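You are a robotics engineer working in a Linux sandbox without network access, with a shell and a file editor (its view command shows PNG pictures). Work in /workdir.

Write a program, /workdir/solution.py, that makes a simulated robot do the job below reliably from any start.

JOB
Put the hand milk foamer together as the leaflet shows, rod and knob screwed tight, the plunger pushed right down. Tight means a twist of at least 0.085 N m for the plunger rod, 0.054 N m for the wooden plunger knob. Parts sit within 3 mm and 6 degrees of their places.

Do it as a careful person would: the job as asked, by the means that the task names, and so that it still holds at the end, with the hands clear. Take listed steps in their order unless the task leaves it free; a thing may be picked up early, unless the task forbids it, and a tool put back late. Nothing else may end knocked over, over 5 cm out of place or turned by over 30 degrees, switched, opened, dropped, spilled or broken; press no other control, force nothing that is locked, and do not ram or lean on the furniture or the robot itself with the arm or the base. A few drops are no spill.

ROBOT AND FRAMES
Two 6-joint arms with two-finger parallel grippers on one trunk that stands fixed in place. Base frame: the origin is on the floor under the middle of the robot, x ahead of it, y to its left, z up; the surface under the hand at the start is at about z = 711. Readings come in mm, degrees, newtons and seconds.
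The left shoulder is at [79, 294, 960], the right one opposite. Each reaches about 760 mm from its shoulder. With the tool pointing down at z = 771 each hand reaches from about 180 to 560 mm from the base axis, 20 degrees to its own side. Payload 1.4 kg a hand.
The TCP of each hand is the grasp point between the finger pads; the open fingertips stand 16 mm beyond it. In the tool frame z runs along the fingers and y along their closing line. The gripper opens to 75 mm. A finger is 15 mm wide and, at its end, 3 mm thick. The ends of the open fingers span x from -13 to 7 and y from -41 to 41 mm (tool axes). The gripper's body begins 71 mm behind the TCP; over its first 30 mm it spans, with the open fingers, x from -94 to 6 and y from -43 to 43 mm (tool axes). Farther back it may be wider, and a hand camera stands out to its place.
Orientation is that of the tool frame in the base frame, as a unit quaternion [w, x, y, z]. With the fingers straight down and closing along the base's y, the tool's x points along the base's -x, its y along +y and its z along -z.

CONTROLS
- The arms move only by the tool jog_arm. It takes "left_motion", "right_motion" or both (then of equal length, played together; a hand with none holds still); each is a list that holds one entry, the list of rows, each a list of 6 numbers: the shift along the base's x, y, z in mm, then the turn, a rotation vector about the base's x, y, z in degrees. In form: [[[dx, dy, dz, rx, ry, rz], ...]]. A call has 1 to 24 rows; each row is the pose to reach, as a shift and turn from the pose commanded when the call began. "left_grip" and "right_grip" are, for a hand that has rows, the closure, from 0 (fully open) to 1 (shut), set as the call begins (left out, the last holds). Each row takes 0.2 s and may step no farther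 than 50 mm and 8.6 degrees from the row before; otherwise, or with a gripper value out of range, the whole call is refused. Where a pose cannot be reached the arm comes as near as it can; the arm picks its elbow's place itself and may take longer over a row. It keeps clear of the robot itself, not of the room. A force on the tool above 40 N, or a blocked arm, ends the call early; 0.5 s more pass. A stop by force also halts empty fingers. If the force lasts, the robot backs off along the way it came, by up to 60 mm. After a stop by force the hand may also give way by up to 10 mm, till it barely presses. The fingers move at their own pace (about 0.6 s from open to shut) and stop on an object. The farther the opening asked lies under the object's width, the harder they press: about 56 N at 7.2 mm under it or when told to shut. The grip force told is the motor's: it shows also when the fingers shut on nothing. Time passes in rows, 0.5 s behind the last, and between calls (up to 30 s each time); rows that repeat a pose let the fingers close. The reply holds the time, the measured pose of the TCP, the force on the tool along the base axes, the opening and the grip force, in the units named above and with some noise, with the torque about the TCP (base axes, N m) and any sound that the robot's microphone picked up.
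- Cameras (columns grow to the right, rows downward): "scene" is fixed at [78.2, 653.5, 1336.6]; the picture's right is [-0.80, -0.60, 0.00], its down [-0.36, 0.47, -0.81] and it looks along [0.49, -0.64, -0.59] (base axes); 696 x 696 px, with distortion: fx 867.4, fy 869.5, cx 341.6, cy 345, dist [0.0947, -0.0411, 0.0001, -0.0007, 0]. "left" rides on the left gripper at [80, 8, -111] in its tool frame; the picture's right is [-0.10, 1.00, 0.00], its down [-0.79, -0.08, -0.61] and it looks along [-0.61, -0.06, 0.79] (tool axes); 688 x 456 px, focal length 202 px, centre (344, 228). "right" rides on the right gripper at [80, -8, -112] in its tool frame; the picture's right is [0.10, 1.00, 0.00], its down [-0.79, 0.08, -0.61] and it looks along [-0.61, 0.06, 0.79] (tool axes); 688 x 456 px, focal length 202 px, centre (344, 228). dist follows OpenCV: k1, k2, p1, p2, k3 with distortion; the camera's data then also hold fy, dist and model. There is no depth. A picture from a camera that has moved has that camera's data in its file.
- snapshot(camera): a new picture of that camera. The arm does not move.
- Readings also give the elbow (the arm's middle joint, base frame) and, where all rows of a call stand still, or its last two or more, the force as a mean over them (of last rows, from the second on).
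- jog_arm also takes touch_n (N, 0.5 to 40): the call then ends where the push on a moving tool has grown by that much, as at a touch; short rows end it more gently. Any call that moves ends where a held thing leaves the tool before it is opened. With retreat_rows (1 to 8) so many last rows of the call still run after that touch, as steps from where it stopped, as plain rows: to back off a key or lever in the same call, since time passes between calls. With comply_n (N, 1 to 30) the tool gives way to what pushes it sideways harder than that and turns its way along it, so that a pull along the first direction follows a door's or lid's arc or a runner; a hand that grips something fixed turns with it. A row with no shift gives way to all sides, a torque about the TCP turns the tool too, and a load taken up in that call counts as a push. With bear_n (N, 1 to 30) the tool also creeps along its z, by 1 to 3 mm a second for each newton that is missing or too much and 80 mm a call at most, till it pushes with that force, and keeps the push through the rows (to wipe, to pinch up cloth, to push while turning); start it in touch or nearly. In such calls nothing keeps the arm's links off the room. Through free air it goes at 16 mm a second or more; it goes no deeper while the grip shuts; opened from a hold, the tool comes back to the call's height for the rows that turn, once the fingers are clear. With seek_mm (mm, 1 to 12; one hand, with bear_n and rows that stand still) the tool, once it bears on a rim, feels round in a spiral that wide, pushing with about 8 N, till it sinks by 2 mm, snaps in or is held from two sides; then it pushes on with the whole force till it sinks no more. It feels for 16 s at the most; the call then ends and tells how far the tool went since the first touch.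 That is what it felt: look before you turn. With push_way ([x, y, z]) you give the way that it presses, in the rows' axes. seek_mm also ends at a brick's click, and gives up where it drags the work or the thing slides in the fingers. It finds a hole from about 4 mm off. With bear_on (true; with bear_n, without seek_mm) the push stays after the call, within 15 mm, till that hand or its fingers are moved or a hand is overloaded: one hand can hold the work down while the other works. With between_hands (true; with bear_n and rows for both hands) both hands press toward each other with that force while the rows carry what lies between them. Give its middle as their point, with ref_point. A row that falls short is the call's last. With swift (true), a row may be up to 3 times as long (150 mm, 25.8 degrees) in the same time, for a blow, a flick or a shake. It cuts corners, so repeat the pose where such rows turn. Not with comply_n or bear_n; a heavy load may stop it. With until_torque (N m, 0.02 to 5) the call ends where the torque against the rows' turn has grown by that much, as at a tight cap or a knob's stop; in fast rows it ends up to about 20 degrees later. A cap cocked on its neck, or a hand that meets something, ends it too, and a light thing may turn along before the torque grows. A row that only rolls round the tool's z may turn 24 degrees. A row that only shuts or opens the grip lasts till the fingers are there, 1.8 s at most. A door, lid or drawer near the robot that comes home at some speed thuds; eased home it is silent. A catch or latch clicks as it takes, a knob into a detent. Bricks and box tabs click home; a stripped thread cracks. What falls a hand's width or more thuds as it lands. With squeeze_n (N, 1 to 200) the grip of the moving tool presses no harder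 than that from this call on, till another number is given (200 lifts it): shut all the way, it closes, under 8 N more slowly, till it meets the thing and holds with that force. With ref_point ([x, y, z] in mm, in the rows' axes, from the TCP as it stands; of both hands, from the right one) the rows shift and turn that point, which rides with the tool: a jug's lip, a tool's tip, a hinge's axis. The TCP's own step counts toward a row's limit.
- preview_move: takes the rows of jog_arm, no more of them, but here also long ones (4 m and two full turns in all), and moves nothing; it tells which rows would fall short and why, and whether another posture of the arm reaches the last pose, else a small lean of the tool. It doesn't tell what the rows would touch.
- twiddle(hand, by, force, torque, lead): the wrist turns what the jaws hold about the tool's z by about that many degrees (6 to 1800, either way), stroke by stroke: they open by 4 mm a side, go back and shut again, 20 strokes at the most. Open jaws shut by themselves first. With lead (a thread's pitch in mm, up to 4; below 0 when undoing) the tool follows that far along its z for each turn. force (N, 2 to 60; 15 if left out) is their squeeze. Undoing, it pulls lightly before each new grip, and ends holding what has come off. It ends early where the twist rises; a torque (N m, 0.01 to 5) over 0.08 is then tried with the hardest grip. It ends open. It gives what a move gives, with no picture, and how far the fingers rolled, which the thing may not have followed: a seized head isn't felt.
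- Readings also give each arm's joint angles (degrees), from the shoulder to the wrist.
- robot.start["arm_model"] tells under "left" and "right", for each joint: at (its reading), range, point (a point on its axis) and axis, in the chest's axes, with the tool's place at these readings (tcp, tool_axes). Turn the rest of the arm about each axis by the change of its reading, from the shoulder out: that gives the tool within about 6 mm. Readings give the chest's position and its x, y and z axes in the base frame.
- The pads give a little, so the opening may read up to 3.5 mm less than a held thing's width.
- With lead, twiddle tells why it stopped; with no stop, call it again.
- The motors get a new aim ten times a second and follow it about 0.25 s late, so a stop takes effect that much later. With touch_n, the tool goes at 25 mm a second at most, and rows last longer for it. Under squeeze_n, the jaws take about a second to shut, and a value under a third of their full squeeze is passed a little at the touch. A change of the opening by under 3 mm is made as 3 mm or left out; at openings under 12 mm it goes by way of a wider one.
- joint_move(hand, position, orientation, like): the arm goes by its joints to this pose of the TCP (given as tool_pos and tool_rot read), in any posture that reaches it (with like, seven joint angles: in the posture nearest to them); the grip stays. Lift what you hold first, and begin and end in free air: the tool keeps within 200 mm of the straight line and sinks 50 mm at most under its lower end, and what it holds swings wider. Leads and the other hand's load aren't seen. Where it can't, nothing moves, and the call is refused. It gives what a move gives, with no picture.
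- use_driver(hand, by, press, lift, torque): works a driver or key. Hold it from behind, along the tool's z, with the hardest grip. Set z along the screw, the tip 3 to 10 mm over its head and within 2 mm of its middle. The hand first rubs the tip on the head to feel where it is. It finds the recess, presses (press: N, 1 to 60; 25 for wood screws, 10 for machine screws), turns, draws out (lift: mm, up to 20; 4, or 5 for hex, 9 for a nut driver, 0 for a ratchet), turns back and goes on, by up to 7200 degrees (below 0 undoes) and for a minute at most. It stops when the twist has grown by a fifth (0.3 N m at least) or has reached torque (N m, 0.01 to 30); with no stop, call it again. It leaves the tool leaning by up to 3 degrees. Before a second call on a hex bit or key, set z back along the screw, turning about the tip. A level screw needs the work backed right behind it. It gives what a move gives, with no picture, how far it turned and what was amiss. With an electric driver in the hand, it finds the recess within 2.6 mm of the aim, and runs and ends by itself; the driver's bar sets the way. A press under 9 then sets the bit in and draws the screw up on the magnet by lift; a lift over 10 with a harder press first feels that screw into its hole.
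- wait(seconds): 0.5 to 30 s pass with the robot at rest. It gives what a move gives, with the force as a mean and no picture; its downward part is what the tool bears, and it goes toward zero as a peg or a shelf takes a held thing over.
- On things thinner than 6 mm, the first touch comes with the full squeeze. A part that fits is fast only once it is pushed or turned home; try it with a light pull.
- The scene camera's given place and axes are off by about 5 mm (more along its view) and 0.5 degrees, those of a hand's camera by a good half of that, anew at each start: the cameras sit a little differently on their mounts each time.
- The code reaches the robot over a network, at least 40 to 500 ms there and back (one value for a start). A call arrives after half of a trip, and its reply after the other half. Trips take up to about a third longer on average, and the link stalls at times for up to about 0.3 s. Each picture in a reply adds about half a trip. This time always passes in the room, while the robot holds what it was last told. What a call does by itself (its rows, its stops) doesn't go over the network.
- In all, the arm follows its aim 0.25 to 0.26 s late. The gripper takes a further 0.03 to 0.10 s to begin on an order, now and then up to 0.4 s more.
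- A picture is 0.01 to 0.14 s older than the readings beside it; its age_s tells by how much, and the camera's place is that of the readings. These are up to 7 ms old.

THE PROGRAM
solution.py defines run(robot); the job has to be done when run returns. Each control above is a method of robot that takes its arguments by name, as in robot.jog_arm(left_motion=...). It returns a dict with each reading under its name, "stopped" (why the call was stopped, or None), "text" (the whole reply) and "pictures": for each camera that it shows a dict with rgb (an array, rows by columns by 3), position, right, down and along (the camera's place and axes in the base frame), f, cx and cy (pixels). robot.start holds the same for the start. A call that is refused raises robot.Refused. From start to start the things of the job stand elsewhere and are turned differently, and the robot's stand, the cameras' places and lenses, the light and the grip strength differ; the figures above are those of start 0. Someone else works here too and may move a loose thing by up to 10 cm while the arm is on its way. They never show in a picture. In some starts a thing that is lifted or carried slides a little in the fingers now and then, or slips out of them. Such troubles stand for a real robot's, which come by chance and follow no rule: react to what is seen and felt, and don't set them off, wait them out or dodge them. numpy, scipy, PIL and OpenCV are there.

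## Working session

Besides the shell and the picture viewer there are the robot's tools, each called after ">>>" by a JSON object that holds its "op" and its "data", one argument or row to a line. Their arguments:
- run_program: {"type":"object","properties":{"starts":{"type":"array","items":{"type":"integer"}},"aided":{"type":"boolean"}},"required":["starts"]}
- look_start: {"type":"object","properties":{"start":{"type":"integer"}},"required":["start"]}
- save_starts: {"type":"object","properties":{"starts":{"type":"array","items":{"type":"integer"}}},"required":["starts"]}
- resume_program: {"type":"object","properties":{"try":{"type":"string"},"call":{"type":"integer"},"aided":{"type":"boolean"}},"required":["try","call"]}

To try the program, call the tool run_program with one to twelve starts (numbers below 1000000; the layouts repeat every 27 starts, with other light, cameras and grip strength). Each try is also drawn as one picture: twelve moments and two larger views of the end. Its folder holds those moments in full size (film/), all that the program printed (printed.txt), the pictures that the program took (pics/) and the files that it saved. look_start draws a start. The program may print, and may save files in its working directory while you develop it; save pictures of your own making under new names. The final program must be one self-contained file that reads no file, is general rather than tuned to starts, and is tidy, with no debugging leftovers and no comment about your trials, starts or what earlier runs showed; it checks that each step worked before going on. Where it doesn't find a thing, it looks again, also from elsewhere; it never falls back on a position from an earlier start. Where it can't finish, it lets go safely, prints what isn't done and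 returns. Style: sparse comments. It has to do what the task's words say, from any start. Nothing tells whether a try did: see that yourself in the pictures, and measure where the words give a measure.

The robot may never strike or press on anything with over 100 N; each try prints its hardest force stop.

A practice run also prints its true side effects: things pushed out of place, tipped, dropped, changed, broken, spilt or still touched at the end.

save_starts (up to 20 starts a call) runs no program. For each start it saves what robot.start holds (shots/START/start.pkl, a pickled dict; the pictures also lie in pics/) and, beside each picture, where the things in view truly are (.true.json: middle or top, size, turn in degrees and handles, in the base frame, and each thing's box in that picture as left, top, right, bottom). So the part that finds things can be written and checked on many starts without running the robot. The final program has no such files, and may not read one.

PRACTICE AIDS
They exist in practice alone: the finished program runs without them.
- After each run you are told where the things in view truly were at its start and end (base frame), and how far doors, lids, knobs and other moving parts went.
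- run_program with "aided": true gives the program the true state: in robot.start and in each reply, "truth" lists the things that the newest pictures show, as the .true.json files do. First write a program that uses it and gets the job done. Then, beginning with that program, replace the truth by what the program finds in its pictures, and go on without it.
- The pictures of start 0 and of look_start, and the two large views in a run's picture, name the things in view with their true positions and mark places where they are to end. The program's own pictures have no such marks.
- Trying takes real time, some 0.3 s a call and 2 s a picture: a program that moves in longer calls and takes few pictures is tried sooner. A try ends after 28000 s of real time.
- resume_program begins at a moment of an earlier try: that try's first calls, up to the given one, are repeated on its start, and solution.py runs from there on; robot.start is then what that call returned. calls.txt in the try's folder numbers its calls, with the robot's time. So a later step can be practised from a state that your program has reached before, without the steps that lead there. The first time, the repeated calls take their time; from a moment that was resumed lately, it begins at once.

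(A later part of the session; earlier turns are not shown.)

```bash
cd /workdir; cat src/b_vision.py src/c_arm.py
```

```text
# ---------------------------------------------------------------- pictures

FINGER_INNER = np.array([[-5.88, 0, 13.5], [-10.59, 0, 8.5], [-18.94, 0, -1.5], [-28.35, 0, -16.5], [-38.11, 0, -31.5],
                         [-48.91, 0, -46.5]])
FINGER_OUTER = np.array([[6.5, 2.9, 12.5], [6.5, 4.54, 3.5], [6.5, 7.18, -11.5], [6.5, 13.33, -26.5],
                         [6.5, 19.66, -41.5], [6.5, 23.69, -51.5]])
FINGER_HULL = np.vstack([FINGER_INNER, FINGER_OUTER,
                         [[-6, 0, 15], [6.5, 0, 15], [6.5, 3, 15], [6.5, 0, -62], [6.5, 26, -58], [-60, 0, -58]]])
PALM_HULL = np.array(list(itertools.product((-94, -2), (-44, 44), (-61, -88))), float)
MOTOR_HULL = np.array(list(itertools.product((-44, -14), (-27, 27), (-90, -200))), float)


def both_fingers(points, width):
    one = points + [0, width / 2, 0]
    return one, one * [1, -1, 1]


def finger_outline(width):
    rows = []
    for number, chain in enumerate(both_fingers(FINGER_INNER, width) + both_fingers(FINGER_OUTER, width)):
        for a, b in zip(chain, chain[1:]):
            rows += [[*(a + t * (b - a)), *unit(b - a), number] for t in (np.arange(6) + 0.5) / 6]
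    return np.array(rows)


def sample(image, u):
    u = u.astype(np.float32)
    values = cv2.remap(image, u[..., 0], u[..., 1], cv2.INTER_CUBIC, borderMode=cv2.BORDER_REPLICATE)
    return values.reshape(*u.shape[:2], -1)


def edge_maps(image, cap):
    """How much like an edge each pixel looks, for eight directions."""
    gx, gy = (cv2.Sobel(image, -1, i, 1 - i, scale=0.125).reshape(image.shape) for i in (1, 0))
    xx, xy, yy = (np.einsum('ijk,ijk->ij', a, b) for a, b in ((gx, gx), (gx, gy), (gy, gy)))
    maps = []
    for az in np.arange(8) * np.pi / 8:
        c, s = float(np.cos(az)), float(np.sin(az))
        e = c * c * xx + 2 * c * s * xy + s * s * yy
        maps.append(e / (e + cap * cap))
    maps = np.array(maps)
    return maps - 0.8 * np.roll(maps, 4, 0)


class Picture:
    def __init__(self, shot):
        self.rgb = shot['rgb']
        self.f, self.centre = shot['f'], np.array([shot['cx'], shot['cy']]) - 0.5
        self.size = np.array(self.rgb.shape[1::-1])
        level = np.percentile(self.rgb[::4, ::4], 85)
        self.tone = (170 * ((self.rgb.astype(np.float32) + 4) / level) ** 0.7).astype(np.float32)
        self.soft = cv2.GaussianBlur(self.tone, (0, 0), 0.6)
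        self.tint = 7 * cv2.GaussianBlur(self.tone[..., 2] - self.tone[..., 0], (0, 0), 1.0)[..., None]
        self.noise = 0.6 + 0.33 * np.median(np.abs(cv2.Laplacian(self.tone[:200, :, 1], -1)))
        self.maps = {}
        self.free = np.ones(self.rgb.shape[:2], np.uint8)

    def edges(self, clear, blur):
        if (clear, blur) not in self.maps:
            self.maps[clear, blur] = (np.array([cv2.GaussianBlur(m, (0, 0), blur) for m in self.edges(clear, 0)])
                                      if blur else edge_maps(self.tint if clear else self.soft, 8))
        return self.maps[clear, blur]

    def project(self, X):
        return X[..., :2] / np.maximum(X[..., 2:], 1.0) * self.f + self.centre

    def at(self, image, u, *index):
        col, row = (np.clip(u[..., i] + 0.5, 0, self.size[i] - 1).astype(int) for i in (0, 1))
        return image[(*index, row, col)]

    def shows(self, X):
        u = self.project(X)
        return (X[..., 2] > 20) & np.all((u > 3) & (u < self.size - 4), -1) & (self.at(self.free, u) > 0)

    def mask_hand(self, mount, width):
        for hull in both_fingers(FINGER_HULL, width) + (PALM_HULL, MOTOR_HULL):
            u = np.clip(self.project(carry(inverse(mount), hull)), -2000, 2000)
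            cv2.fillConvexPoly(self.free, cv2.convexHull(np.int32(np.round(u))), 0)
        self.free = cv2.erode(self.free, np.ones((5, 5)))

    def find_edges(self, u, n, contour, reach, clear):
        """The offset along n to the likeliest edge or thin line near each point, and its strength over the noise."""
        s = np.arange(-reach - 2, reach + 2.01, 0.5)
        along, line = n[:, ::-1] * [-1, 1], contour < 0
        apart = np.sum(np.square(u[:, None] - u), 2)
        pool = np.exp(-apart / (40 if clear else 10)) * (contour[:, None] == contour) * (n @ n.T > 0.7)
        pool /= pool.sum(1, keepdims=True)

        def strips(image):
            values = sum(sample(image, (u + k * along)[:, None] + s[:, None] * n[:, None]) for k in (-0.6, 0.6)) / 2
            return np.tensordot(pool, values, 1)

        strip = strips(self.tint if clear else self.soft)
        g = norm(strip[:, 4:-2] - strip[:, 2:-4], axis=2)
        if line.any():
            grey = strips(self.soft)[line].mean(2)
            dip = np.minimum(grey[:, :-6], grey[:, 6:]) * 0.5 + (grey[:, :-6] + grey[:, 6:]) * 0.25 - grey[:, 3:-3]
            g[line] = 4 * np.maximum(dip, 0)
        g /= self.noise
        s = s[3:-3]
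        peak = (g[:, 1:-1] >= g[:, :-2]) & (g[:, 1:-1] > g[:, 2:])
        score = peak * g[:, 1:-1] ** 0.7 * np.exp(-0.5 * (s[1:-1] / (0.6 * reach)) ** 2)
        j, i = score.argmax(1) + 1, np.arange(len(u))
        a, b, c = g[i, j - 1], g[i, j], g[i, j + 1]
        found = score.max(1) > 0
        return (s[j] + 0.25 * (a - c) / np.minimum(a - 2 * b + c, -1e-6)) * found, b * found

    def match(self, rows, middle, S, clear=False, floor=0.12):
        """Fits edges (camera frame) whose shift and turn about middle have the covariance S.

        Gives the best shift and turn, the cost (H, g) that the picture puts on them, and the share of edges found."""
        X, T, contour = rows[:, :3], rows[:, 3:6], rows[:, 6]
        line = contour < 0
        slack = np.where(clear & ~line, 2.0, 1.0)

        def view(e):
            R = rot(e[3:])
            Y = (X - middle) @ R.T + middle + e[:3]
            u = self.project(Y)
            n = unit(self.project(Y + 0.01 * T @ R.T) - u)[:, ::-1] * [-1, 1]
            d = self.f / Y[:, 2:] * np.c_[n, -np.sum(n * Y[:, :2], 1) / Y[:, 2]]
            return u, n, np.c_[d, RAD * np.cross(Y - middle - e[:3], d)]

        e, spread = np.zeros(6), S
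        u, n, A = view(e)
        turn = np.round(np.arctan2(n[:, 1], n[:, 0]) / np.pi * 8).astype(int) % 8
        few = np.flatnonzero(~line)
        few = few[::1 + len(few) // 140]
        for _ in range(3):
            values, vectors = np.linalg.eigh(spread)
            root = vectors * np.sqrt(np.maximum(values, 0))
            values, vectors = np.linalg.eigh(root.T @ A.T @ A @ root / len(A))
            pixels, ways = np.sqrt(np.maximum(values, 1e-9)), root @ vectors
            if pixels[-1] < 0.45 or len(few) < 10:
                break
            step = next(s for s in 0.7 * 1.2 ** np.arange(40) if np.prod(2 * (3.2 * pixels // s) + 1) < 9000)
            grid = np.array(list(itertools.product(*(np.arange(-(3.2 * p // step), 3.2 * p // step + 1) * step / p
                                                     for p in pixels))))
            grid = grid[norm(grid, axis=1) < 3.6]
            E = e + grid @ ways.T
            Y = X[few] + E[:, None, :3] + RAD * np.cross(E[:, None, 3:], X[few] - middle)
            score = self.at(self.edges(clear, 0 if step < 1 else int(min(step + 0.5, 4))), self.project(Y), turn[few])
            score = score.mean(1)
            e = E[np.argmax(score - 0.006 * score.max() * np.sum(grid ** 2, 1))]
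            if step < 1:
                break
            spread = ways * np.minimum(1, 0.6 * step / pixels) ** 2 @ ways.T
        for reach in (2.5, 2.0, 1.5, 1.5):
            u, n, A = view(e)
            off, strength = self.find_edges(u, n, contour, reach, clear)
            sd = slack * np.hypot(0.45, 4 / (strength + 1e-3))
            w = (strength > 2) / (1 + (off / (0.3 * reach * slack)) ** 2) ** 2 / sd ** 2
            outward = np.sign(np.sum(n * (u - u.mean(0)), 1)) * ~line
            B = np.c_[A, n, outward]
            H, g = B.T @ (w[:, None] * B), B.T @ (w * (off + A @ e))
            K = H[:6, 6:] @ np.linalg.inv(H[6:, 6:] + np.diag(1 / np.square([floor, floor, 0.6 if clear else 0.2])))
            H, g = H[:6, :6] - K @ H[6:, :6], g[:6] - K @ g[6:]
            e = S @ np.linalg.solve(np.eye(6) + H @ S, g)
        u, n, _ = view(e)
        off, strength = self.find_edges(u, n, contour, 2.0, clear)
        return e, H, g, np.mean((np.abs(off) < 0.75 * slack) & (strength > 3))

    def room_turn(self, R, S):
        """The turn that lines the camera's axes R up with the room's straight edges, and its covariance."""
        grey = np.clip(self.tone.mean(2), 0, 255).astype(np.uint8)
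        lines = cv2.createLineSegmentDetector(cv2.LSD_REFINE_STD, 0.8).detect(grey)[0]
        lines = np.zeros((0, 4)) if lines is None else lines.reshape(-1, 4)
        middle, half = (lines[:, :2] + lines[:, 2:]) / 2, (lines[:, 2:] - lines[:, :2]) / 2
        keep = (norm(half, axis=1) > 11) & (self.at(self.free, middle) > 0)
        middle, half = (middle[keep] - self.centre) / self.f, half[keep]
        length = 2 * norm(half, axis=1)

        def miss(turn):
            axes = (rot(turn) @ R)[None]
            d = unit(axes[..., :2] - middle[:, None] * axes[..., 2:])
            return half[:, None, 0] * d[..., 1] - half[:, None, 1] * d[..., 0]

        spans = [np.arange(-n, n + 1) * 1.5 for n in np.minimum(3 * np.sqrt(np.diag(S)), 10) // 1.5]
        turn = np.array(max(itertools.product(*spans), key=lambda t: length @ np.exp(
            -0.5 * (np.abs(miss(t)).min(1) / (length / 2) / RAD) ** 2)))
        for slack in (1.2, 0.8, 0.5, 0.3, 0.2, 0.2):
            r = miss(turn)
            pick = np.arange(len(r)), np.abs(r).argmin(1)
            J = np.stack([(miss(turn + 0.01 * d) - r)[pick] / 0.01 for d in np.eye(3)], 1)
            sd = np.hypot(0.1 + 0.5 / np.sqrt(length), slack * RAD * length / 4)
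            w = 1 / sd ** 2 / (1 + (r[pick] / sd / 2) ** 2) ** 2
            H = J.T @ (w[:, None] * J) + np.eye(3) / 25
            turn = turn - np.linalg.solve(H, J.T @ (w * r[pick]))
        return turn, 4 * np.linalg.inv(H) + 0.12 ** 2 * np.eye(3)


# ---------------------------------------------------------------- the arms

LINKS = np.array([[20, 0, 0], [0, 0, 264], [245, 0, 60], [74, 0, 0], [0, 0, 0], [166.3, 0, -44]], float)
FLANGE = np.array([[0, 0, 1], [0, 1, 0], [-1, 0, 0]], float)
LOWEST = np.array([-140, -80, 24, -85, 5, -116])
HIGHEST = np.array([165, 114, 170, 85, 175, 116])
FRICTION = np.array([0.25, 0.9, 0.6, 0.45, 0.35, 0.35])
OFFSET_DOUBT = np.array([0.5, 0.5, 0.5, 3.5, 2.5, 2.5])
SAG = np.array([0, 0.04, 0.02, 0.4, 0.7, 0])
PLAY = np.array([0.1, 0, 0, 0.04, 0.05, 0])
PLAY_DOUBT = np.array([0.05, 0, 0, 0.04, 0.04, 0])
FULL_WIDTH = 75.0
WANDER = np.array([0.05, 0.04, 0.04, 0.07, 0.06, 0.1, 0.35, 0.35, 0.35])


class Arm:
    """One arm: its nominal kinematics, the errors on top of them as learnt from pictures, and plain moves."""

    def __init__(self, robot, belief, side):
        self.robot, self.belief, self.side = robot, belief, side
        self.sign = s = 1 if side == 'left' else -1
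        self.shoulder = np.array(robot.start['chest position']) + [60, 300 * s, 0]
        self.axes = np.array([[0, 0, -s], [0, 1, 0], [0, 1, 0], [0, 1, 0], [0, 0, s], [-s, 0, 0]], float)
        along = unit(np.array([-0.609, -0.0597 * s, 0.7909]))
        right = unit(np.array([-0.0975 * s, 0.9952, 0]))
        right = unit(right - along * (right @ along))
        self.told_mount = frame([80, 7.8 * s, -110.9], np.c_[right, np.cross(along, right), along])
        self.mount = self.told_mount
        self.joint_slot = belief.add(np.c_[OFFSET_DOUBT, [0.12] * 6, [0.12] * 6, 0.3 * SAG, PLAY_DOUBT].ravel())
        self.base_slot = belief.add([30, 30, 30, 0.2, 0.2, 0.4])
        self.tool_slot = belief.add([0.8, 0.4, 1.0, 0.2, 0.2, 0.2])
        belief.x[self.joint_slot] = np.c_[np.zeros((6, 3)), SAG, PLAY].ravel()
        belief.x[self.base_slot][3:] = 0.2 * s, -0.45, 0
        belief.x[self.tool_slot][3:] = 0.07, -0.19, 0
        self.wander_slot = belief.add(WANDER)
        self.q, self.lag, self.width, self.force = None, 0.0, FULL_WIDTH, np.zeros(3)
        self.read(robot.start)
        self.aim = self.nominal(self.q)
        belief.update(self.jacobian(self.aim[:3, 3])[:3], np.eye(3) / 5 ** 2, np.zeros(3))

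    def chain(self, q):
        p, R, points, axes = self.shoulder, np.eye(3), [], []
        for axis, link, angle in zip(self.axes, LINKS, q - [0, 0, 90, 0, 90, 0]):
            points.append(p)
            axes.append(R @ axis)
            R = R @ rot(axis * angle)
            p = p + R @ link
        return frame(p, R @ FLANGE), np.array(points), np.array(axes)

    def nominal(self, q):
        return self.chain(q)[0]

    def joints(self, T):
        """The readings for a nominal pose, or None."""
        R, s = T[:3, :3], self.sign
        wrist = T[:3, 3] - R @ [44, 0, 166.3] - self.shoulder
        az = np.arctan2(wrist[1], wrist[0]) / RAD
        Q = rot([0, 0, -az]) @ R
        pitch = (np.arctan2(-Q[2, 2], Q[0, 2]) / RAD + 90) % 360 - 90
        yaw = np.arcsin(np.clip(Q[1, 2], -1, 1)) / RAD
        M = (rot([0, pitch, 0]) @ rot([0, 0, yaw])).T @ Q
        out = np.hypot(wrist[0], wrist[1]) - 20 - 74 * np.cos(pitch * RAD)
        up = wrist[2] + 74 * np.sin(pitch * RAD)
        upper, fore, span = 264.0, np.hypot(245, 60), np.hypot(out, up)
        if not upper - fore < span < upper + fore:
            return None
        q2 = 90 - (np.arctan2(up, out) + np.arccos((upper ** 2 + span ** 2 - fore ** 2) / (2 * upper * span))) / RAD
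        q3 = 180 + (np.arctan2(60, 245) - np.arccos((upper ** 2 + fore ** 2 - span ** 2) / (2 * upper * fore))) / RAD
        return np.array([-s * az, q2, q3, pitch - q2 - q3 + 90, 90 + s * yaw, -s * np.arctan2(M[2, 1], M[1, 1]) / RAD])

    def error_terms(self, q):
        """What each joint's error is taken to depend on: its angle, the weight that it bears, and its play."""
        T, points, axes = self.chain(q)
        masses = np.array([1.2, 0.9, 0.4, 0.35, 0.6]) * 9.81e-3
        centres = np.vstack([(points[1:4] + points[2:5]) / 2, points[4] + np.outer([30, 90], T[:3, 2])])
        load = np.zeros(6)
        for j in range(1, 6):
            lever = masses[j - 1:] @ (centres[j - 1:] - points[j])
            load[j] = lever[0] * axes[j, 1] - lever[1] * axes[j, 0]
        return np.c_[np.ones(6), np.sin(q * RAD), np.cos(q * RAD), load, np.r_[self.lag, np.tanh(load[1:] / 0.03)]]

    def true_chain(self, q):
        x, terms = self.belief.x, self.error_terms(q)
        wander, base, tool = x[self.wander_slot], x[self.base_slot], x[self.tool_slot]
        q = q + np.sum(terms * x[self.joint_slot].reshape(terms.shape), 1) + wander[:6]
        T, points, axes = self.chain(q)
        B = shifted(turned(np.eye(4), rot(base[3:]), self.shoulder), base[:3] + wander[6:])
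        return B @ T @ frame(tool[:3], rot(tool[3:])), carry(B, points), axes @ B[:3, :3].T, terms

    def pose(self, q=None):
        return self.true_chain(self.q if q is None else q)[0]

    def camera(self):
        return self.pose() @ self.mount

    def jacobian(self, at):
        T, points, axes, terms = self.true_chain(self.q)
        each = np.c_[RAD * np.cross(axes, at - points), axes].T
        J = np.zeros((6, len(self.belief.x)))
        J[:, self.joint_slot] = (each[:, :, None] * terms).reshape(6, -1)
        J[:, self.base_slot] = twist_map(np.eye(3), self.shoulder, at)
        J[:, self.tool_slot] = twist_map(T[:3, :3], T[:3, 3], at)
        J[:, self.wander_slot] = np.c_[each, np.eye(6, 3)]
        return J

    def solve(self, T, rounds=4):
        """The readings at which the tool truly has the pose T, or None."""
        guess = T @ inverse(self.pose()) @ self.nominal(self.q)
        q = self.joints(guess)
        if q is None:
            guess = shifted(guess, 30 * unit(self.shoulder - T[:3, 3]))
            q = self.joints(guess)
        for _ in range(rounds):
            if q is None:
                return None
            guess = guess @ inverse(self.pose(q)) @ T
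            q = self.joints(guess)
        return q if q is not None and np.all((q > LOWEST) & (q < HIGHEST)) else None

    def moved_to(self, q):
        if q is None:
            return
        if self.q is not None:
            change = np.abs(q - self.q)
            keep = np.exp(-np.r_[change[:6] / 25 + change.sum() / 300, [change.sum() / 150] * 3] - 0.002)
            self.belief.fade(self.wander_slot, keep, WANDER * np.sqrt(1 - keep ** 2))
            self.lag = float(np.clip(self.lag - (q - self.q)[0] / PLAY[0], -1, 1))
            self.belief.fade(self.wander_slot, 1.0, np.eye(9)[0] * min(0.06, 0.015 + 0.02 * change.sum()))
        self.q = q

    def read(self, reply):
        s = self.side
        self.moved_to(self.joints(frame(reply[s + '_tool_pos'], from_quaternion(reply[s + '_tool_rot']))))
        self.width = reply[s + '_gripper_width']
        self.force = np.array(reply.get(s + '_mean force', reply[s + '_wrist_force']))
        self.torque = np.array(reply[s + '_torque'])

    def picture(self, shot=None):
        shot = shot or self.robot.snapshot(camera=self.side)['pictures'][self.side]
        u, _, v = np.linalg.svd(np.c_[shot['right'], shot['down'], shot['along']])
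        self.moved_to(self.joints(frame(shot['position'], u @ v) @ inverse(self.told_mount)))
        picture = Picture(shot)
        picture.mask_hand(self.mount, self.width)
        return picture

    def send(self, aims, width=None, **options):
        """Commands a list of joint aims, one a row, in as many calls as it takes."""
        if width is not None:
            options[self.side + '_grip'] = float(np.clip(1 - width / FULL_WIDTH, 0, 1))
        poses, last = [], self.aim
        for q in aims:
            T = self.nominal(q)
            shift, turn = T[:3, 3] - last[:3, 3], rotvec(T[:3, :3] @ last[:3, :3].T)
            count = int(max(norm(shift) / 45, norm(turn) / 8.2)) + 1
            poses += [frame(last[:3, 3] + shift * k / count, rot(turn * k / count) @ last[:3, :3])
                      for k in range(1, count + 1)]
            last = T
        while poses:
            size = 24
            while any(norm(rotvec(T[:3, :3] @ self.aim[:3, :3].T)) > 170 for T in poses[:size]):
                size -= 1
            part, poses = poses[:size], poses[size:]
            rows = [[*map(float, T[:3, 3] - self.aim[:3, 3]), *map(float, rotvec(T[:3, :3] @ self.aim[:3, :3].T))]
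                    for T in part]
            reply = self.robot.jog_arm(**{self.side + '_motion': [rows]}, **options)
            self.read(reply)
            self.aim = part[-1]
            if reply['stopped']:
                self.aim = self.nominal(self.q)
                return reply
        return reply

    def follow(self, waypoints, step=30.0, turn=6.0, **options):
        """Moves through joint waypoints, leading each joint by its friction, and comes to rest."""
        path = [self.q]
        for q in waypoints:
            a, b = self.nominal(path[-1]), self.nominal(q)
            count = int(max(norm(b[:3, 3] - a[:3, 3]) / step, np.abs(q - path[-1]).max() / turn)) + 1
            path += list(np.linspace(path[-1], q, count + 1)[1:])
        aims, lead = [], np.zeros(6)
        for a, b in zip(path, path[1:]):
            lead = np.clip(lead + 12 * (b - a), -FRICTION, FRICTION)
            aims.append(b + lead)
        return self.send(aims + [aims[-1], aims[-1], path[-1]], **options)

    def line(self, T, start=None, step=10.0):
        """Joint waypoints along the straight line to the true pose T, or None."""
        A = self.pose() if start is None else start
        shift, turn = T[:3, 3] - A[:3, 3], rotvec(T[:3, :3] @ A[:3, :3].T)
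        count = int(max(norm(shift) / step, norm(turn) / 8)) + 1
        path = [self.solve(frame(A[:3, 3] + shift * k / count, rot(turn * k / count) @ A[:3, :3]))
                for k in range(1, count + 1)]
        return None if any(q is None for q in path) else path

    def slide(self, T, step=10.0, **options):
        path = self.line(T, step=max(step, 4))
        if path is None:
            raise Trouble(f'the {self.side} arm cannot reach')
        return self.follow(path, step + 0.5, **options)

    def grip(self, width, **options):
        q = self.joints(self.aim)
        return self.send([q], width, **options)
```

```bash
cd /workdir; cat src/d_world.py dev/harness.py dev/x_common.py dev/build.py
```

```text
# ---------------------------------------------------------------- the table and what is on it

def box_points(xs, ys, zs):
    return np.array(list(itertools.product(xs, ys, zs)), float)


FINGER_SKIN = np.array([[5 + a * (back - 5), b * thick * (1 - 0.4 * a), z]
                        for z, back, thick in ((16, -7, 3), (6, -16, 4.5), (-6, -25, 7), (-18, -32, 10), (-30, -40, 15),
                                               (-42, -48, 20), (-54, -75, 25), (-64, -94, 25))
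                        for a in (0, 0.33, 0.67, 1) for b in (0, 1)])
PALM_SKIN = np.vstack([box_points(np.linspace(-94, 6, 8), np.linspace(-46, 46, 7), (-62, -96)),
                       box_points((-74, -44, -14), (-30, 0, 30), (-125, -160, -200)),
                       box_points((10, 30, 50), (-10, 10), (-114,)),
                       box_points((68, 96), (-20, 0, 20), (-104, -130))])


class World:
    def __init__(self, robot):
        self.robot, self.belief = robot, Belief()
        self.arms = [Arm(robot, self.belief, side) for side in ('left', 'right')]
        self.left, self.right = self.arms
        self.things = {name: Body(self.belief, name, shape) for name, shape in SHAPES.items()}
        self.fixtures = {}

    def __getitem__(self, name):
        return self.things[name]

    def present(self):
        return [b for b in self.things.values() if b.known]

    def calibrate(self, arm, pictures):
        """Finds how the camera truly sits on the hand, from the fingers in several pictures laid over each other."""
        blend = Picture({'rgb': np.mean([p.rgb for p in pictures], 0), 'f': pictures[0].f,
                         'cx': pictures[0].centre[0] + 0.5, 'cy': pictures[0].centre[1] + 0.5})
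        view = inverse(arm.told_mount)
        rows = finger_outline(arm.width)
        rows = np.c_[carry(view, rows[:, :3]), rows[:, 3:6] @ view[:3, :3].T, rows[:, 6]]
        e, _, _, share = blend.match(rows, np.zeros(3), np.diag(np.square([3, 3, 3, 0.25, 0.25, 0.25])))
        arm.mount = arm.told_mount @ inverse(frame(e[:3], rot(e[3:])))
        return share

    def take_room(self, arm, picture):
        def doubt():
            J = arm.jacobian(np.zeros(3))[3:]
            return J, J @ self.belief.P @ J.T

        J, S = doubt()
        R = arm.camera()[:3, :3]
        turn, noise = picture.room_turn(R, S)
        if turn @ np.linalg.solve(S + noise, turn) > 20:
            return
        H, R = np.linalg.inv(noise), rot(turn) @ R
        if norm(turn) > 1:
            self.belief.update(J, H, H @ turn, narrow=False)
        self.belief.update(doubt()[0], H, H @ rotvec(R @ arm.camera()[:3, :3].T))

    def edges_of(self, body, T, camera, picture, others):
        """The edges of a thing at the pose T that the picture should show, in the camera's frame."""
        eye, view = carry(inverse(T), camera[:3, 3]), inverse(camera) @ T
        rows = body.shape.outline(eye, max(0.8, 2 * norm(eye - body.shape.height / 2 * UP) / picture.f))
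        whole = len(rows)
        rows = rows[picture.shows(carry(view, rows[:, :3]))]
        for other, pose in others:
            if other is not body and not other.shape.clear and len(rows):
                into = inverse(pose)
                X, spot = carry(into @ T, rows[:, :3]), carry(into, camera[:3, 3])
                ray, middle = unit(X - spot), other.shape.height / 2 * UP - spot
                near = norm(np.cross(ray, middle), axis=1) < np.hypot(other.shape.radius, other.shape.height / 2)
                if near.any():
                    near[near] = other.shape.hides(X[near], spot)
                    rows = rows[~near]
        return np.c_[carry(view, rows[:, :3]), rows[:, 3:6] @ view[:3, :3].T, rows[:, 6]], len(rows) / max(whole, 1)

    def measure(self, arm, picture, body, others):
        """Fits one thing in a picture. Gives the share of its edges that were found, or None if it is out of view."""
        camera, middle = arm.camera(), body.point(body.shape.height / 2)
        rows, visible = self.edges_of(body, body.pose(), camera, picture, others)
        if len(rows) < 14 or visible < 0.2:
            return None
        J = np.kron(np.eye(2), camera[:3, :3].T) @ (body.jacobian(middle) - arm.jacobian(middle))
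        S = J @ self.belief.P @ J.T
        e, H, g, share = picture.match(rows, carry(inverse(camera), middle), S, body.shape.clear)
        if e @ (g - H @ e) > 30:
            share = min(share, 0.3)
        if share > 0.42:
            self.belief.update(J, H, g)
        return share

    def look(self, arm, picture=None, reach=430):
        """Takes a picture into the filter. Gives, for each thing in view, how well it was where it is believed to be."""
        picture = picture or arm.picture()
        self.take_room(arm, picture)
        eye, seen = arm.camera()[:3, 3], {}
        others = [(b, b.pose()) for b in self.present()]
        near = [b for b, T in others if norm(T[:3, 3] - eye) < reach]
        near.sort(key=lambda b: (b.shape.clear, np.trace(b.doubt(arm)[:3, :3]) / b.shape.radius))
        for body in near:
            share = self.measure(arm, picture, body, others)
            if share is not None:
                seen[body.name] = body.match = share
        self.last = picture
        return seen

    def clearance(self, arm, poses, width=None, ignore=(), between=()):
        """The least gap for each tool pose between the hand, with what it holds, and everything else."""
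        poses = np.array(poses).reshape(-1, 4, 4)
        fingers = np.vstack(both_fingers(FINGER_SKIN, arm.width if width is None else width))
        tool = inverse(arm.pose())
        held = [carry(tool @ b.pose(), b.shape.skin()) for b in self.present() if b.rides_on(arm)]
        skin = np.vstack([PALM_SKIN, fingers] + held)
        X = np.einsum('nij,kj->nki', poses[:, :3, :3], skin) + poses[:, None, :3, 3]
        gap = X[:, :len(PALM_SKIN), 2].min(1) - TABLE
        solids = [(b.shape, b.pose(), b in between) for b in self.present() if not b.rides_on(arm) and b not in ignore]
        for shape, T, gripped in solids + [(shape, T, False) for shape, T in self.fixtures.values()]:
            Y = X[:, :len(PALM_SKIN)] if gripped else X
            gap = np.minimum(gap, shape.distance(carry(inverse(T), Y.reshape(-1, 3))).reshape(len(Y), -1).min(1))
        return gap

    def raised(self, arm, T, z):
        """The pose T lifted to the height z, and drawn in toward the shoulder as far as the reach demands."""
        inward = unit((arm.shoulder - T[:3, 3]) * [1, 1, 0])
        for pull in range(0, 160, 15):
            via = shifted(T, max(z - T[2, 3], 0) * UP + pull * inward)
            if arm.solve(via, 2) is not None:
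                return via
        return None

    def travel(self, arm, T, margin=18.0, **options):
        """Goes to the true pose T by the lowest way that is clear."""
        start, best = arm.pose(), (-np.inf, None)
        ends = np.minimum(self.clearance(arm, [start, T]) - 3, margin)
        for lift in (0, 20, 40, 65, 90, 120, 150, 190, 230):
            z = max(start[2, 3], T[2, 3]) + lift
            a, b = self.raised(arm, start, z), self.raised(arm, T, z)
            if a is None or b is None:
                continue
            up, down, over = arm.line(a, start, 20), arm.line(T, b, 20), arm.solve(b)
            if up is None or down is None or over is None:
                continue
            count = int(max(norm(b[:3, 3] - a[:3, 3]) / 12, np.abs(over - up[-1]).max() / 5)) + 2
            across = list(np.linspace(up[-1], over, count))
            gap = self.clearance(arm, [arm.pose(q) for q in up + across + down])
            along = np.linspace(0, 1, count) * norm(b[:3, 3] - a[:3, 3]) + np.linspace(0, 20, count)
            need = np.minimum(margin, np.minimum(ends[0] + along / 3, ends[1] + along[::-1] / 3))
            spare = np.min(gap - np.r_[[ends[0]] * len(up), need, [ends[1]] * len(down)])
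            if spare > best[0]:
                best = spare, up + [over] + down
            if spare >= 0:
                break
        if best[0] < -0.6 * margin:
            raise Trouble(f'there is no clear way for the {arm.side} hand')
        return arm.follow(best[1], **options)

    def stances(self, arm, point, pitches, rises=(0,), pad=(0, 0, 0), **how):
        """Tool poses with their point pad at a point, best first, as (merit, pitch, pose); rises must be in reach as well."""
        bearing = np.arctan2(*(point - arm.shoulder)[1::-1]) / RAD
        found = []
        for pitch, yaw in itertools.product(pitches, range(-120, 121, 10)):
            T = frame(point, attitude(bearing + yaw, pitch)) @ inverse(frame(pad))
            joints = [arm.solve(shifted(T, rise * UP), 2) for rise in rises]
            if all(q is not None for q in joints):
                room = min(np.min(np.minimum(q - LOWEST, HIGHEST - q)) for q in joints)
                found.append((min(room, 25) / 4 - pitch / 8 - abs(yaw) / 40, pitch, T))
        if not found:
            return []
        poses = [shifted(T, rise * UP) for _, _, T in found for rise in (0, 25, 55)]
        gaps = self.clearance(arm, poses, **how).reshape(-1, 3).min(1)
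        found = [(merit + min(gap, 20) - 2 * max(10 - gap, 0), pitch, T)
                 for (merit, pitch, T), gap in zip(found, gaps) if gap > 3]
        return sorted(found, key=lambda s: -s[0])



# ================= dev harness
import pickle as _pk, time as _tm, sys as _sys, os as _os, json as _js, traceback as _tb
np.set_printoptions(precision=2, suppress=True, linewidth=200)
class Tap:
    def __init__(s, robot, n=0):
        s._r = robot; s.start = robot.start; s.Refused = robot.Refused; s.n = n; s.log = []; s.truth = {}; s.note(robot.start); s.t = 0
    def note(s, r):
        t = r.get('truth') or []
        if isinstance(t, dict): t = t.get('things') or [x for v in t.values() for x in (v['things'] if isinstance(v, dict) else v)]
        for x in t: s.truth[x['name']] = x
    def __getattr__(s, name):
        f = getattr(s._r, name)
        def call(**kw):
            s.n += 1
            r = f(**kw); s.note(r); s.t = r.get('time', s.t)
            s.log.append((s.n, name, kw, {k: v for k, v in r.items() if k != 'pictures'}))
            if r.get('stopped'): print(f'  [{s.n}] STOP', r['stopped'])
            extra = [l for l in r.get('text', '').split('\n') if not l.startswith(('left_', 'right_', 'time', 'chest', 'left joints', 'right joints'))]
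            if name != 'snapshot' and extra: print(f'  [{s.n}]', ' | '.join(extra)[:400])
            return r
        return call
class _Pk(_pk.Pickler):
    def persistent_id(s, o):
        if isinstance(o, Tap): return 'robot'
        if isinstance(o, Picture): return 'none'
        if isinstance(o, type) and o.__module__ == World.__module__: return 'class ' + o.__name__
        for k, v in SHAPES.items():
            if o is v: return 'shape ' + k
def save_state(o, name):
    with open(name, 'wb') as f: _Pk(f).dump(o)
def load_state(name, robot):
    class U(_pk.Unpickler):
        def persistent_load(s, k): return robot if k == 'robot' else None if k == 'none' else globals()[k[6:]] if k.startswith('class') else SHAPES[k[6:]]
    return U(open(name, 'rb')).load()
def checkpoint(w, tag=''):
    save_state(w, f'cp{w.robot.n}.pkl'); print(f'== checkpoint {w.robot.n} {tag} t={w.robot.t}')
_look, _pic = World.look, Arm.picture
def _picture(s, shot=None):
    p = _pic(s, shot); p.n = s.robot.n if shot is None else 0; p.q = s.q.copy(); return p
def _logged_look(s, arm, picture=None, **kw):
    picture = picture or arm.picture()
    if SAVE_LOOKS: save_state((s, arm.side, picture.n), f'look{picture.n}_{arm.side}.pkl')
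    seen = _look(s, arm, picture, **kw)
    LOOKS.append(dict(n=picture.n, side=arm.side, q=arm.q.copy(), lag=arm.lag, cam=arm.camera(), mount=arm.mount, width=arm.width, seen=seen, poses={b.name: b.pose() for b in s.present()}, held=[b.name for b in s.present() if b.rides_on(arm)]))
    if VERBOSE: print(f'  look[{picture.n}]', arm.side[0], ' '.join(f'{k[:5]}:{v:.2f}' for k, v in seen.items()))
    return seen
LOOKS, SAVE_LOOKS, VERBOSE = [], True, True
World.look, Arm.picture = _logged_look, _picture
TRUE = {'holder': 'copper beaker holder', 'beaker': 'foamer beaker', 'plate': 'plunger foot plate', 'black disc': 'black mesh disc', 'red disc': 'red mesh disc', 'spacer': 'blue spacer', 'rod': 'plunger rod', 'stand': 'rod stand', 'lid': 'copper foamer lid', 'knob': 'wooden plunger knob'}
def true_pose(truth, name):
    t = truth.get(TRUE['holder' if name == 'handle' else name])
    if t is None: return None
    R = rot([0, 0, t['yaw']]); p = np.array([*t['centre'][:2], t['foot_top_z'][0]], float)
    if name in ('holder', 'handle'): p += R[:, 0] * (-17.5 + (HANDLE_OUT if name == 'handle' else 0))
    return frame(p, R)
def init_from_truth(w, truth):
    for name in TRUE:
        T = true_pose(truth, name)
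        if T is not None: w[name].put(None, T, [.6, .6, .1 if T[2, 3] < 712 else .5, .1, .1, 2])
    w['handle'].put(w['holder'], frame([HANDLE_OUT, 0, 0]), [1, .1, 1, 0, 0, 0])
    t = truth.get('disc rest') or dict(centre=(np.array(truth['black mesh disc']['centre']) + truth['red mesh disc']['centre']) / 2, yaw=truth['red mesh disc']['yaw']); w.fixtures['rest'] = Block([-75, -25, 0], [75, 25, 17]), frame([*t['centre'][:2], TABLE], rot([0, 0, t['yaw']]))
    if 'bamboo plant' in truth:
        t = truth['bamboo plant']; w.fixtures['plant'] = Lathe((0, 0), (56, 0), (56, 90), (30, 90), (30, 280), (100, 280), (100, 620), (0, 620)), frame([*t['centre'][:2], TABLE])
        x, y = t['centre'][:2]; w.fixtures['leaflet'] = Block([0, -210, 0], [30, 210, 300]), frame([x + 28, y + 275, TABLE], rot([0, 20, 0]))
def harness(robot, f, n=0):
    tap = Tap(robot, n); t0 = _tm.time()
    try: f(tap)
    except Exception: print(_tb.format_exc())
    _pk.dump((tap.log, LOOKS), open('log.pkl', 'wb')); print('real', round(_tm.time() - t0), 'sim', tap.t, 'calls', tap.n)
HOLD={'black disc':(2.5,(-2,0,10),52),'red disc':(2.5,(-2,0,10),52),'spacer':(6,(-2,0,11),18),'rod':(112,(0,0,2),6),'lid':(20,(-2,0,10),22),'knob':(13.5,(0,0,6),27),'beaker':(98,(-2,0,2),60),'plate':(6,(-2,0,12),52),'holder':(24,(-2,0,4),67.5)}
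def survey(w):
    for arm in w.arms:
        pics=[arm.picture(w.robot.start['pictures'][arm.side])]; s=arm.sign
        for p,yaw,pit in (([400,230*s,960],-15*s,25),([380,170*s,960],-45*s,10),([380,300*s,960],20*s,30)):
            arm.follow([arm.joints(frame(p,attitude(yaw,pit)))]); pics.append(arm.picture())
        print('calib',w.calibrate(arm,pics),arm.mount[:3,3]-arm.told_mount[:3,3])
        if s>0: init_from_truth(w,w.robot.truth)
        for p in pics[1:]: arm.moved_to(p.q); w.look(arm,p)
        arm.follow([arm.joints(frame([300,330*s,960],attitude(0,10)))])
def refind(w,arm,b):
    for k in range(3):
        if w.look(arm).get(b.name,0)>.45: return k>0
        T=true_pose(w.robot.truth,b.name); print('refind',b.name,T[:3,3]); b.put(None,T,[2,2,.1,.1,.1,2])
    raise Trouble('lost')
def goto(arm,T,tol=1.,tries=3,step=6):
    for k in range(tries):
        e=T[:3,3]-arm.pose()[:3,3]
        if norm(e)<tol: break
        arm.slide(T,step); print('   goto',e,'->',T[:3,3]-arm.pose()[:3,3])
def take(w,arm,name,pitches=(0,),squeeze=25,hold=None):
    b=w[name]; h,pad,d=hold or HOLD[name]; width=min(75,d+22)
    for k in range(3):
        st=w.stances(arm,b.point(h),pitches,(0,45),pad,width=width,between=[b]); m,pitch,T=st[0]; rel=T[:3,3]-b.point()
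        print('take',name,'merit',round(m,1),'pitch',pitch,'q',arm.solve(T))
        w.travel(arm,shifted(T,45*UP),width=width)
        if not refind(w,arm,b): break
    T[:3,3]=b.point()+rel; arm.slide(shifted(T,14*UP)); w.look(arm); T[:3,3]=b.point()+rel; goto(arm,T,1.5); w.look(arm)
    arm.grip(0,squeeze_n=squeeze); print('   width',arm.width,arm.force)
    b.hand_to(arm); b.loosen([1.5,1.5,1.5,1.5,2,1],h); print('   in hand',b.local()[:3,3],b.local()[:3,2])
    arm.slide(shifted(arm.pose(),22*UP),6); w.look(arm); print('   in hand',b.local()[:3,3],b.local()[:3,2],np.sqrt(np.diag(b.doubt(arm))),arm.width)
    return pitch
def over(w,b,target,h,gap,arm):
    """tool pose that stands b upright, its base gap above the target's height h"""
    T=turned(arm.pose(),swing(b.pose()[:3,2],target.pose()[:3,2]),b.point())
    return shifted(T,target.point(h+gap)-b.point())
def bring(w,arm,b,target,h,gap,pitch):
    L=b.local(); st=w.stances(arm,target.point(h+gap),(pitch,),(-gap-20,0),L[:3,3]); T=st[0][2]
    T=turned(T,swing((T@L)[:3,2],UP),target.point(h+gap)); w.travel(arm,T)
def rel(b,t,h): return carry(inverse(t.pose()),b.point())-h*UP
"""build.py [exp file]: solution.py = src/*.py (+ dev harness + experiment)"""
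import glob,sys
src=''.join(open(f).read() for f in sorted(glob.glob('/workdir/src/*.py')))
open('/workdir/dev/sol.py','w').write(src)
if len(sys.argv)>1 and sys.argv[1]=='final': open('/workdir/solution.py','w').write(src.rstrip()+'\n')
elif len(sys.argv)>1:
    open('/workdir/solution.py','w').write(src+open('/workdir/dev/harness.py').read()+open(sys.argv[1]).read())
```

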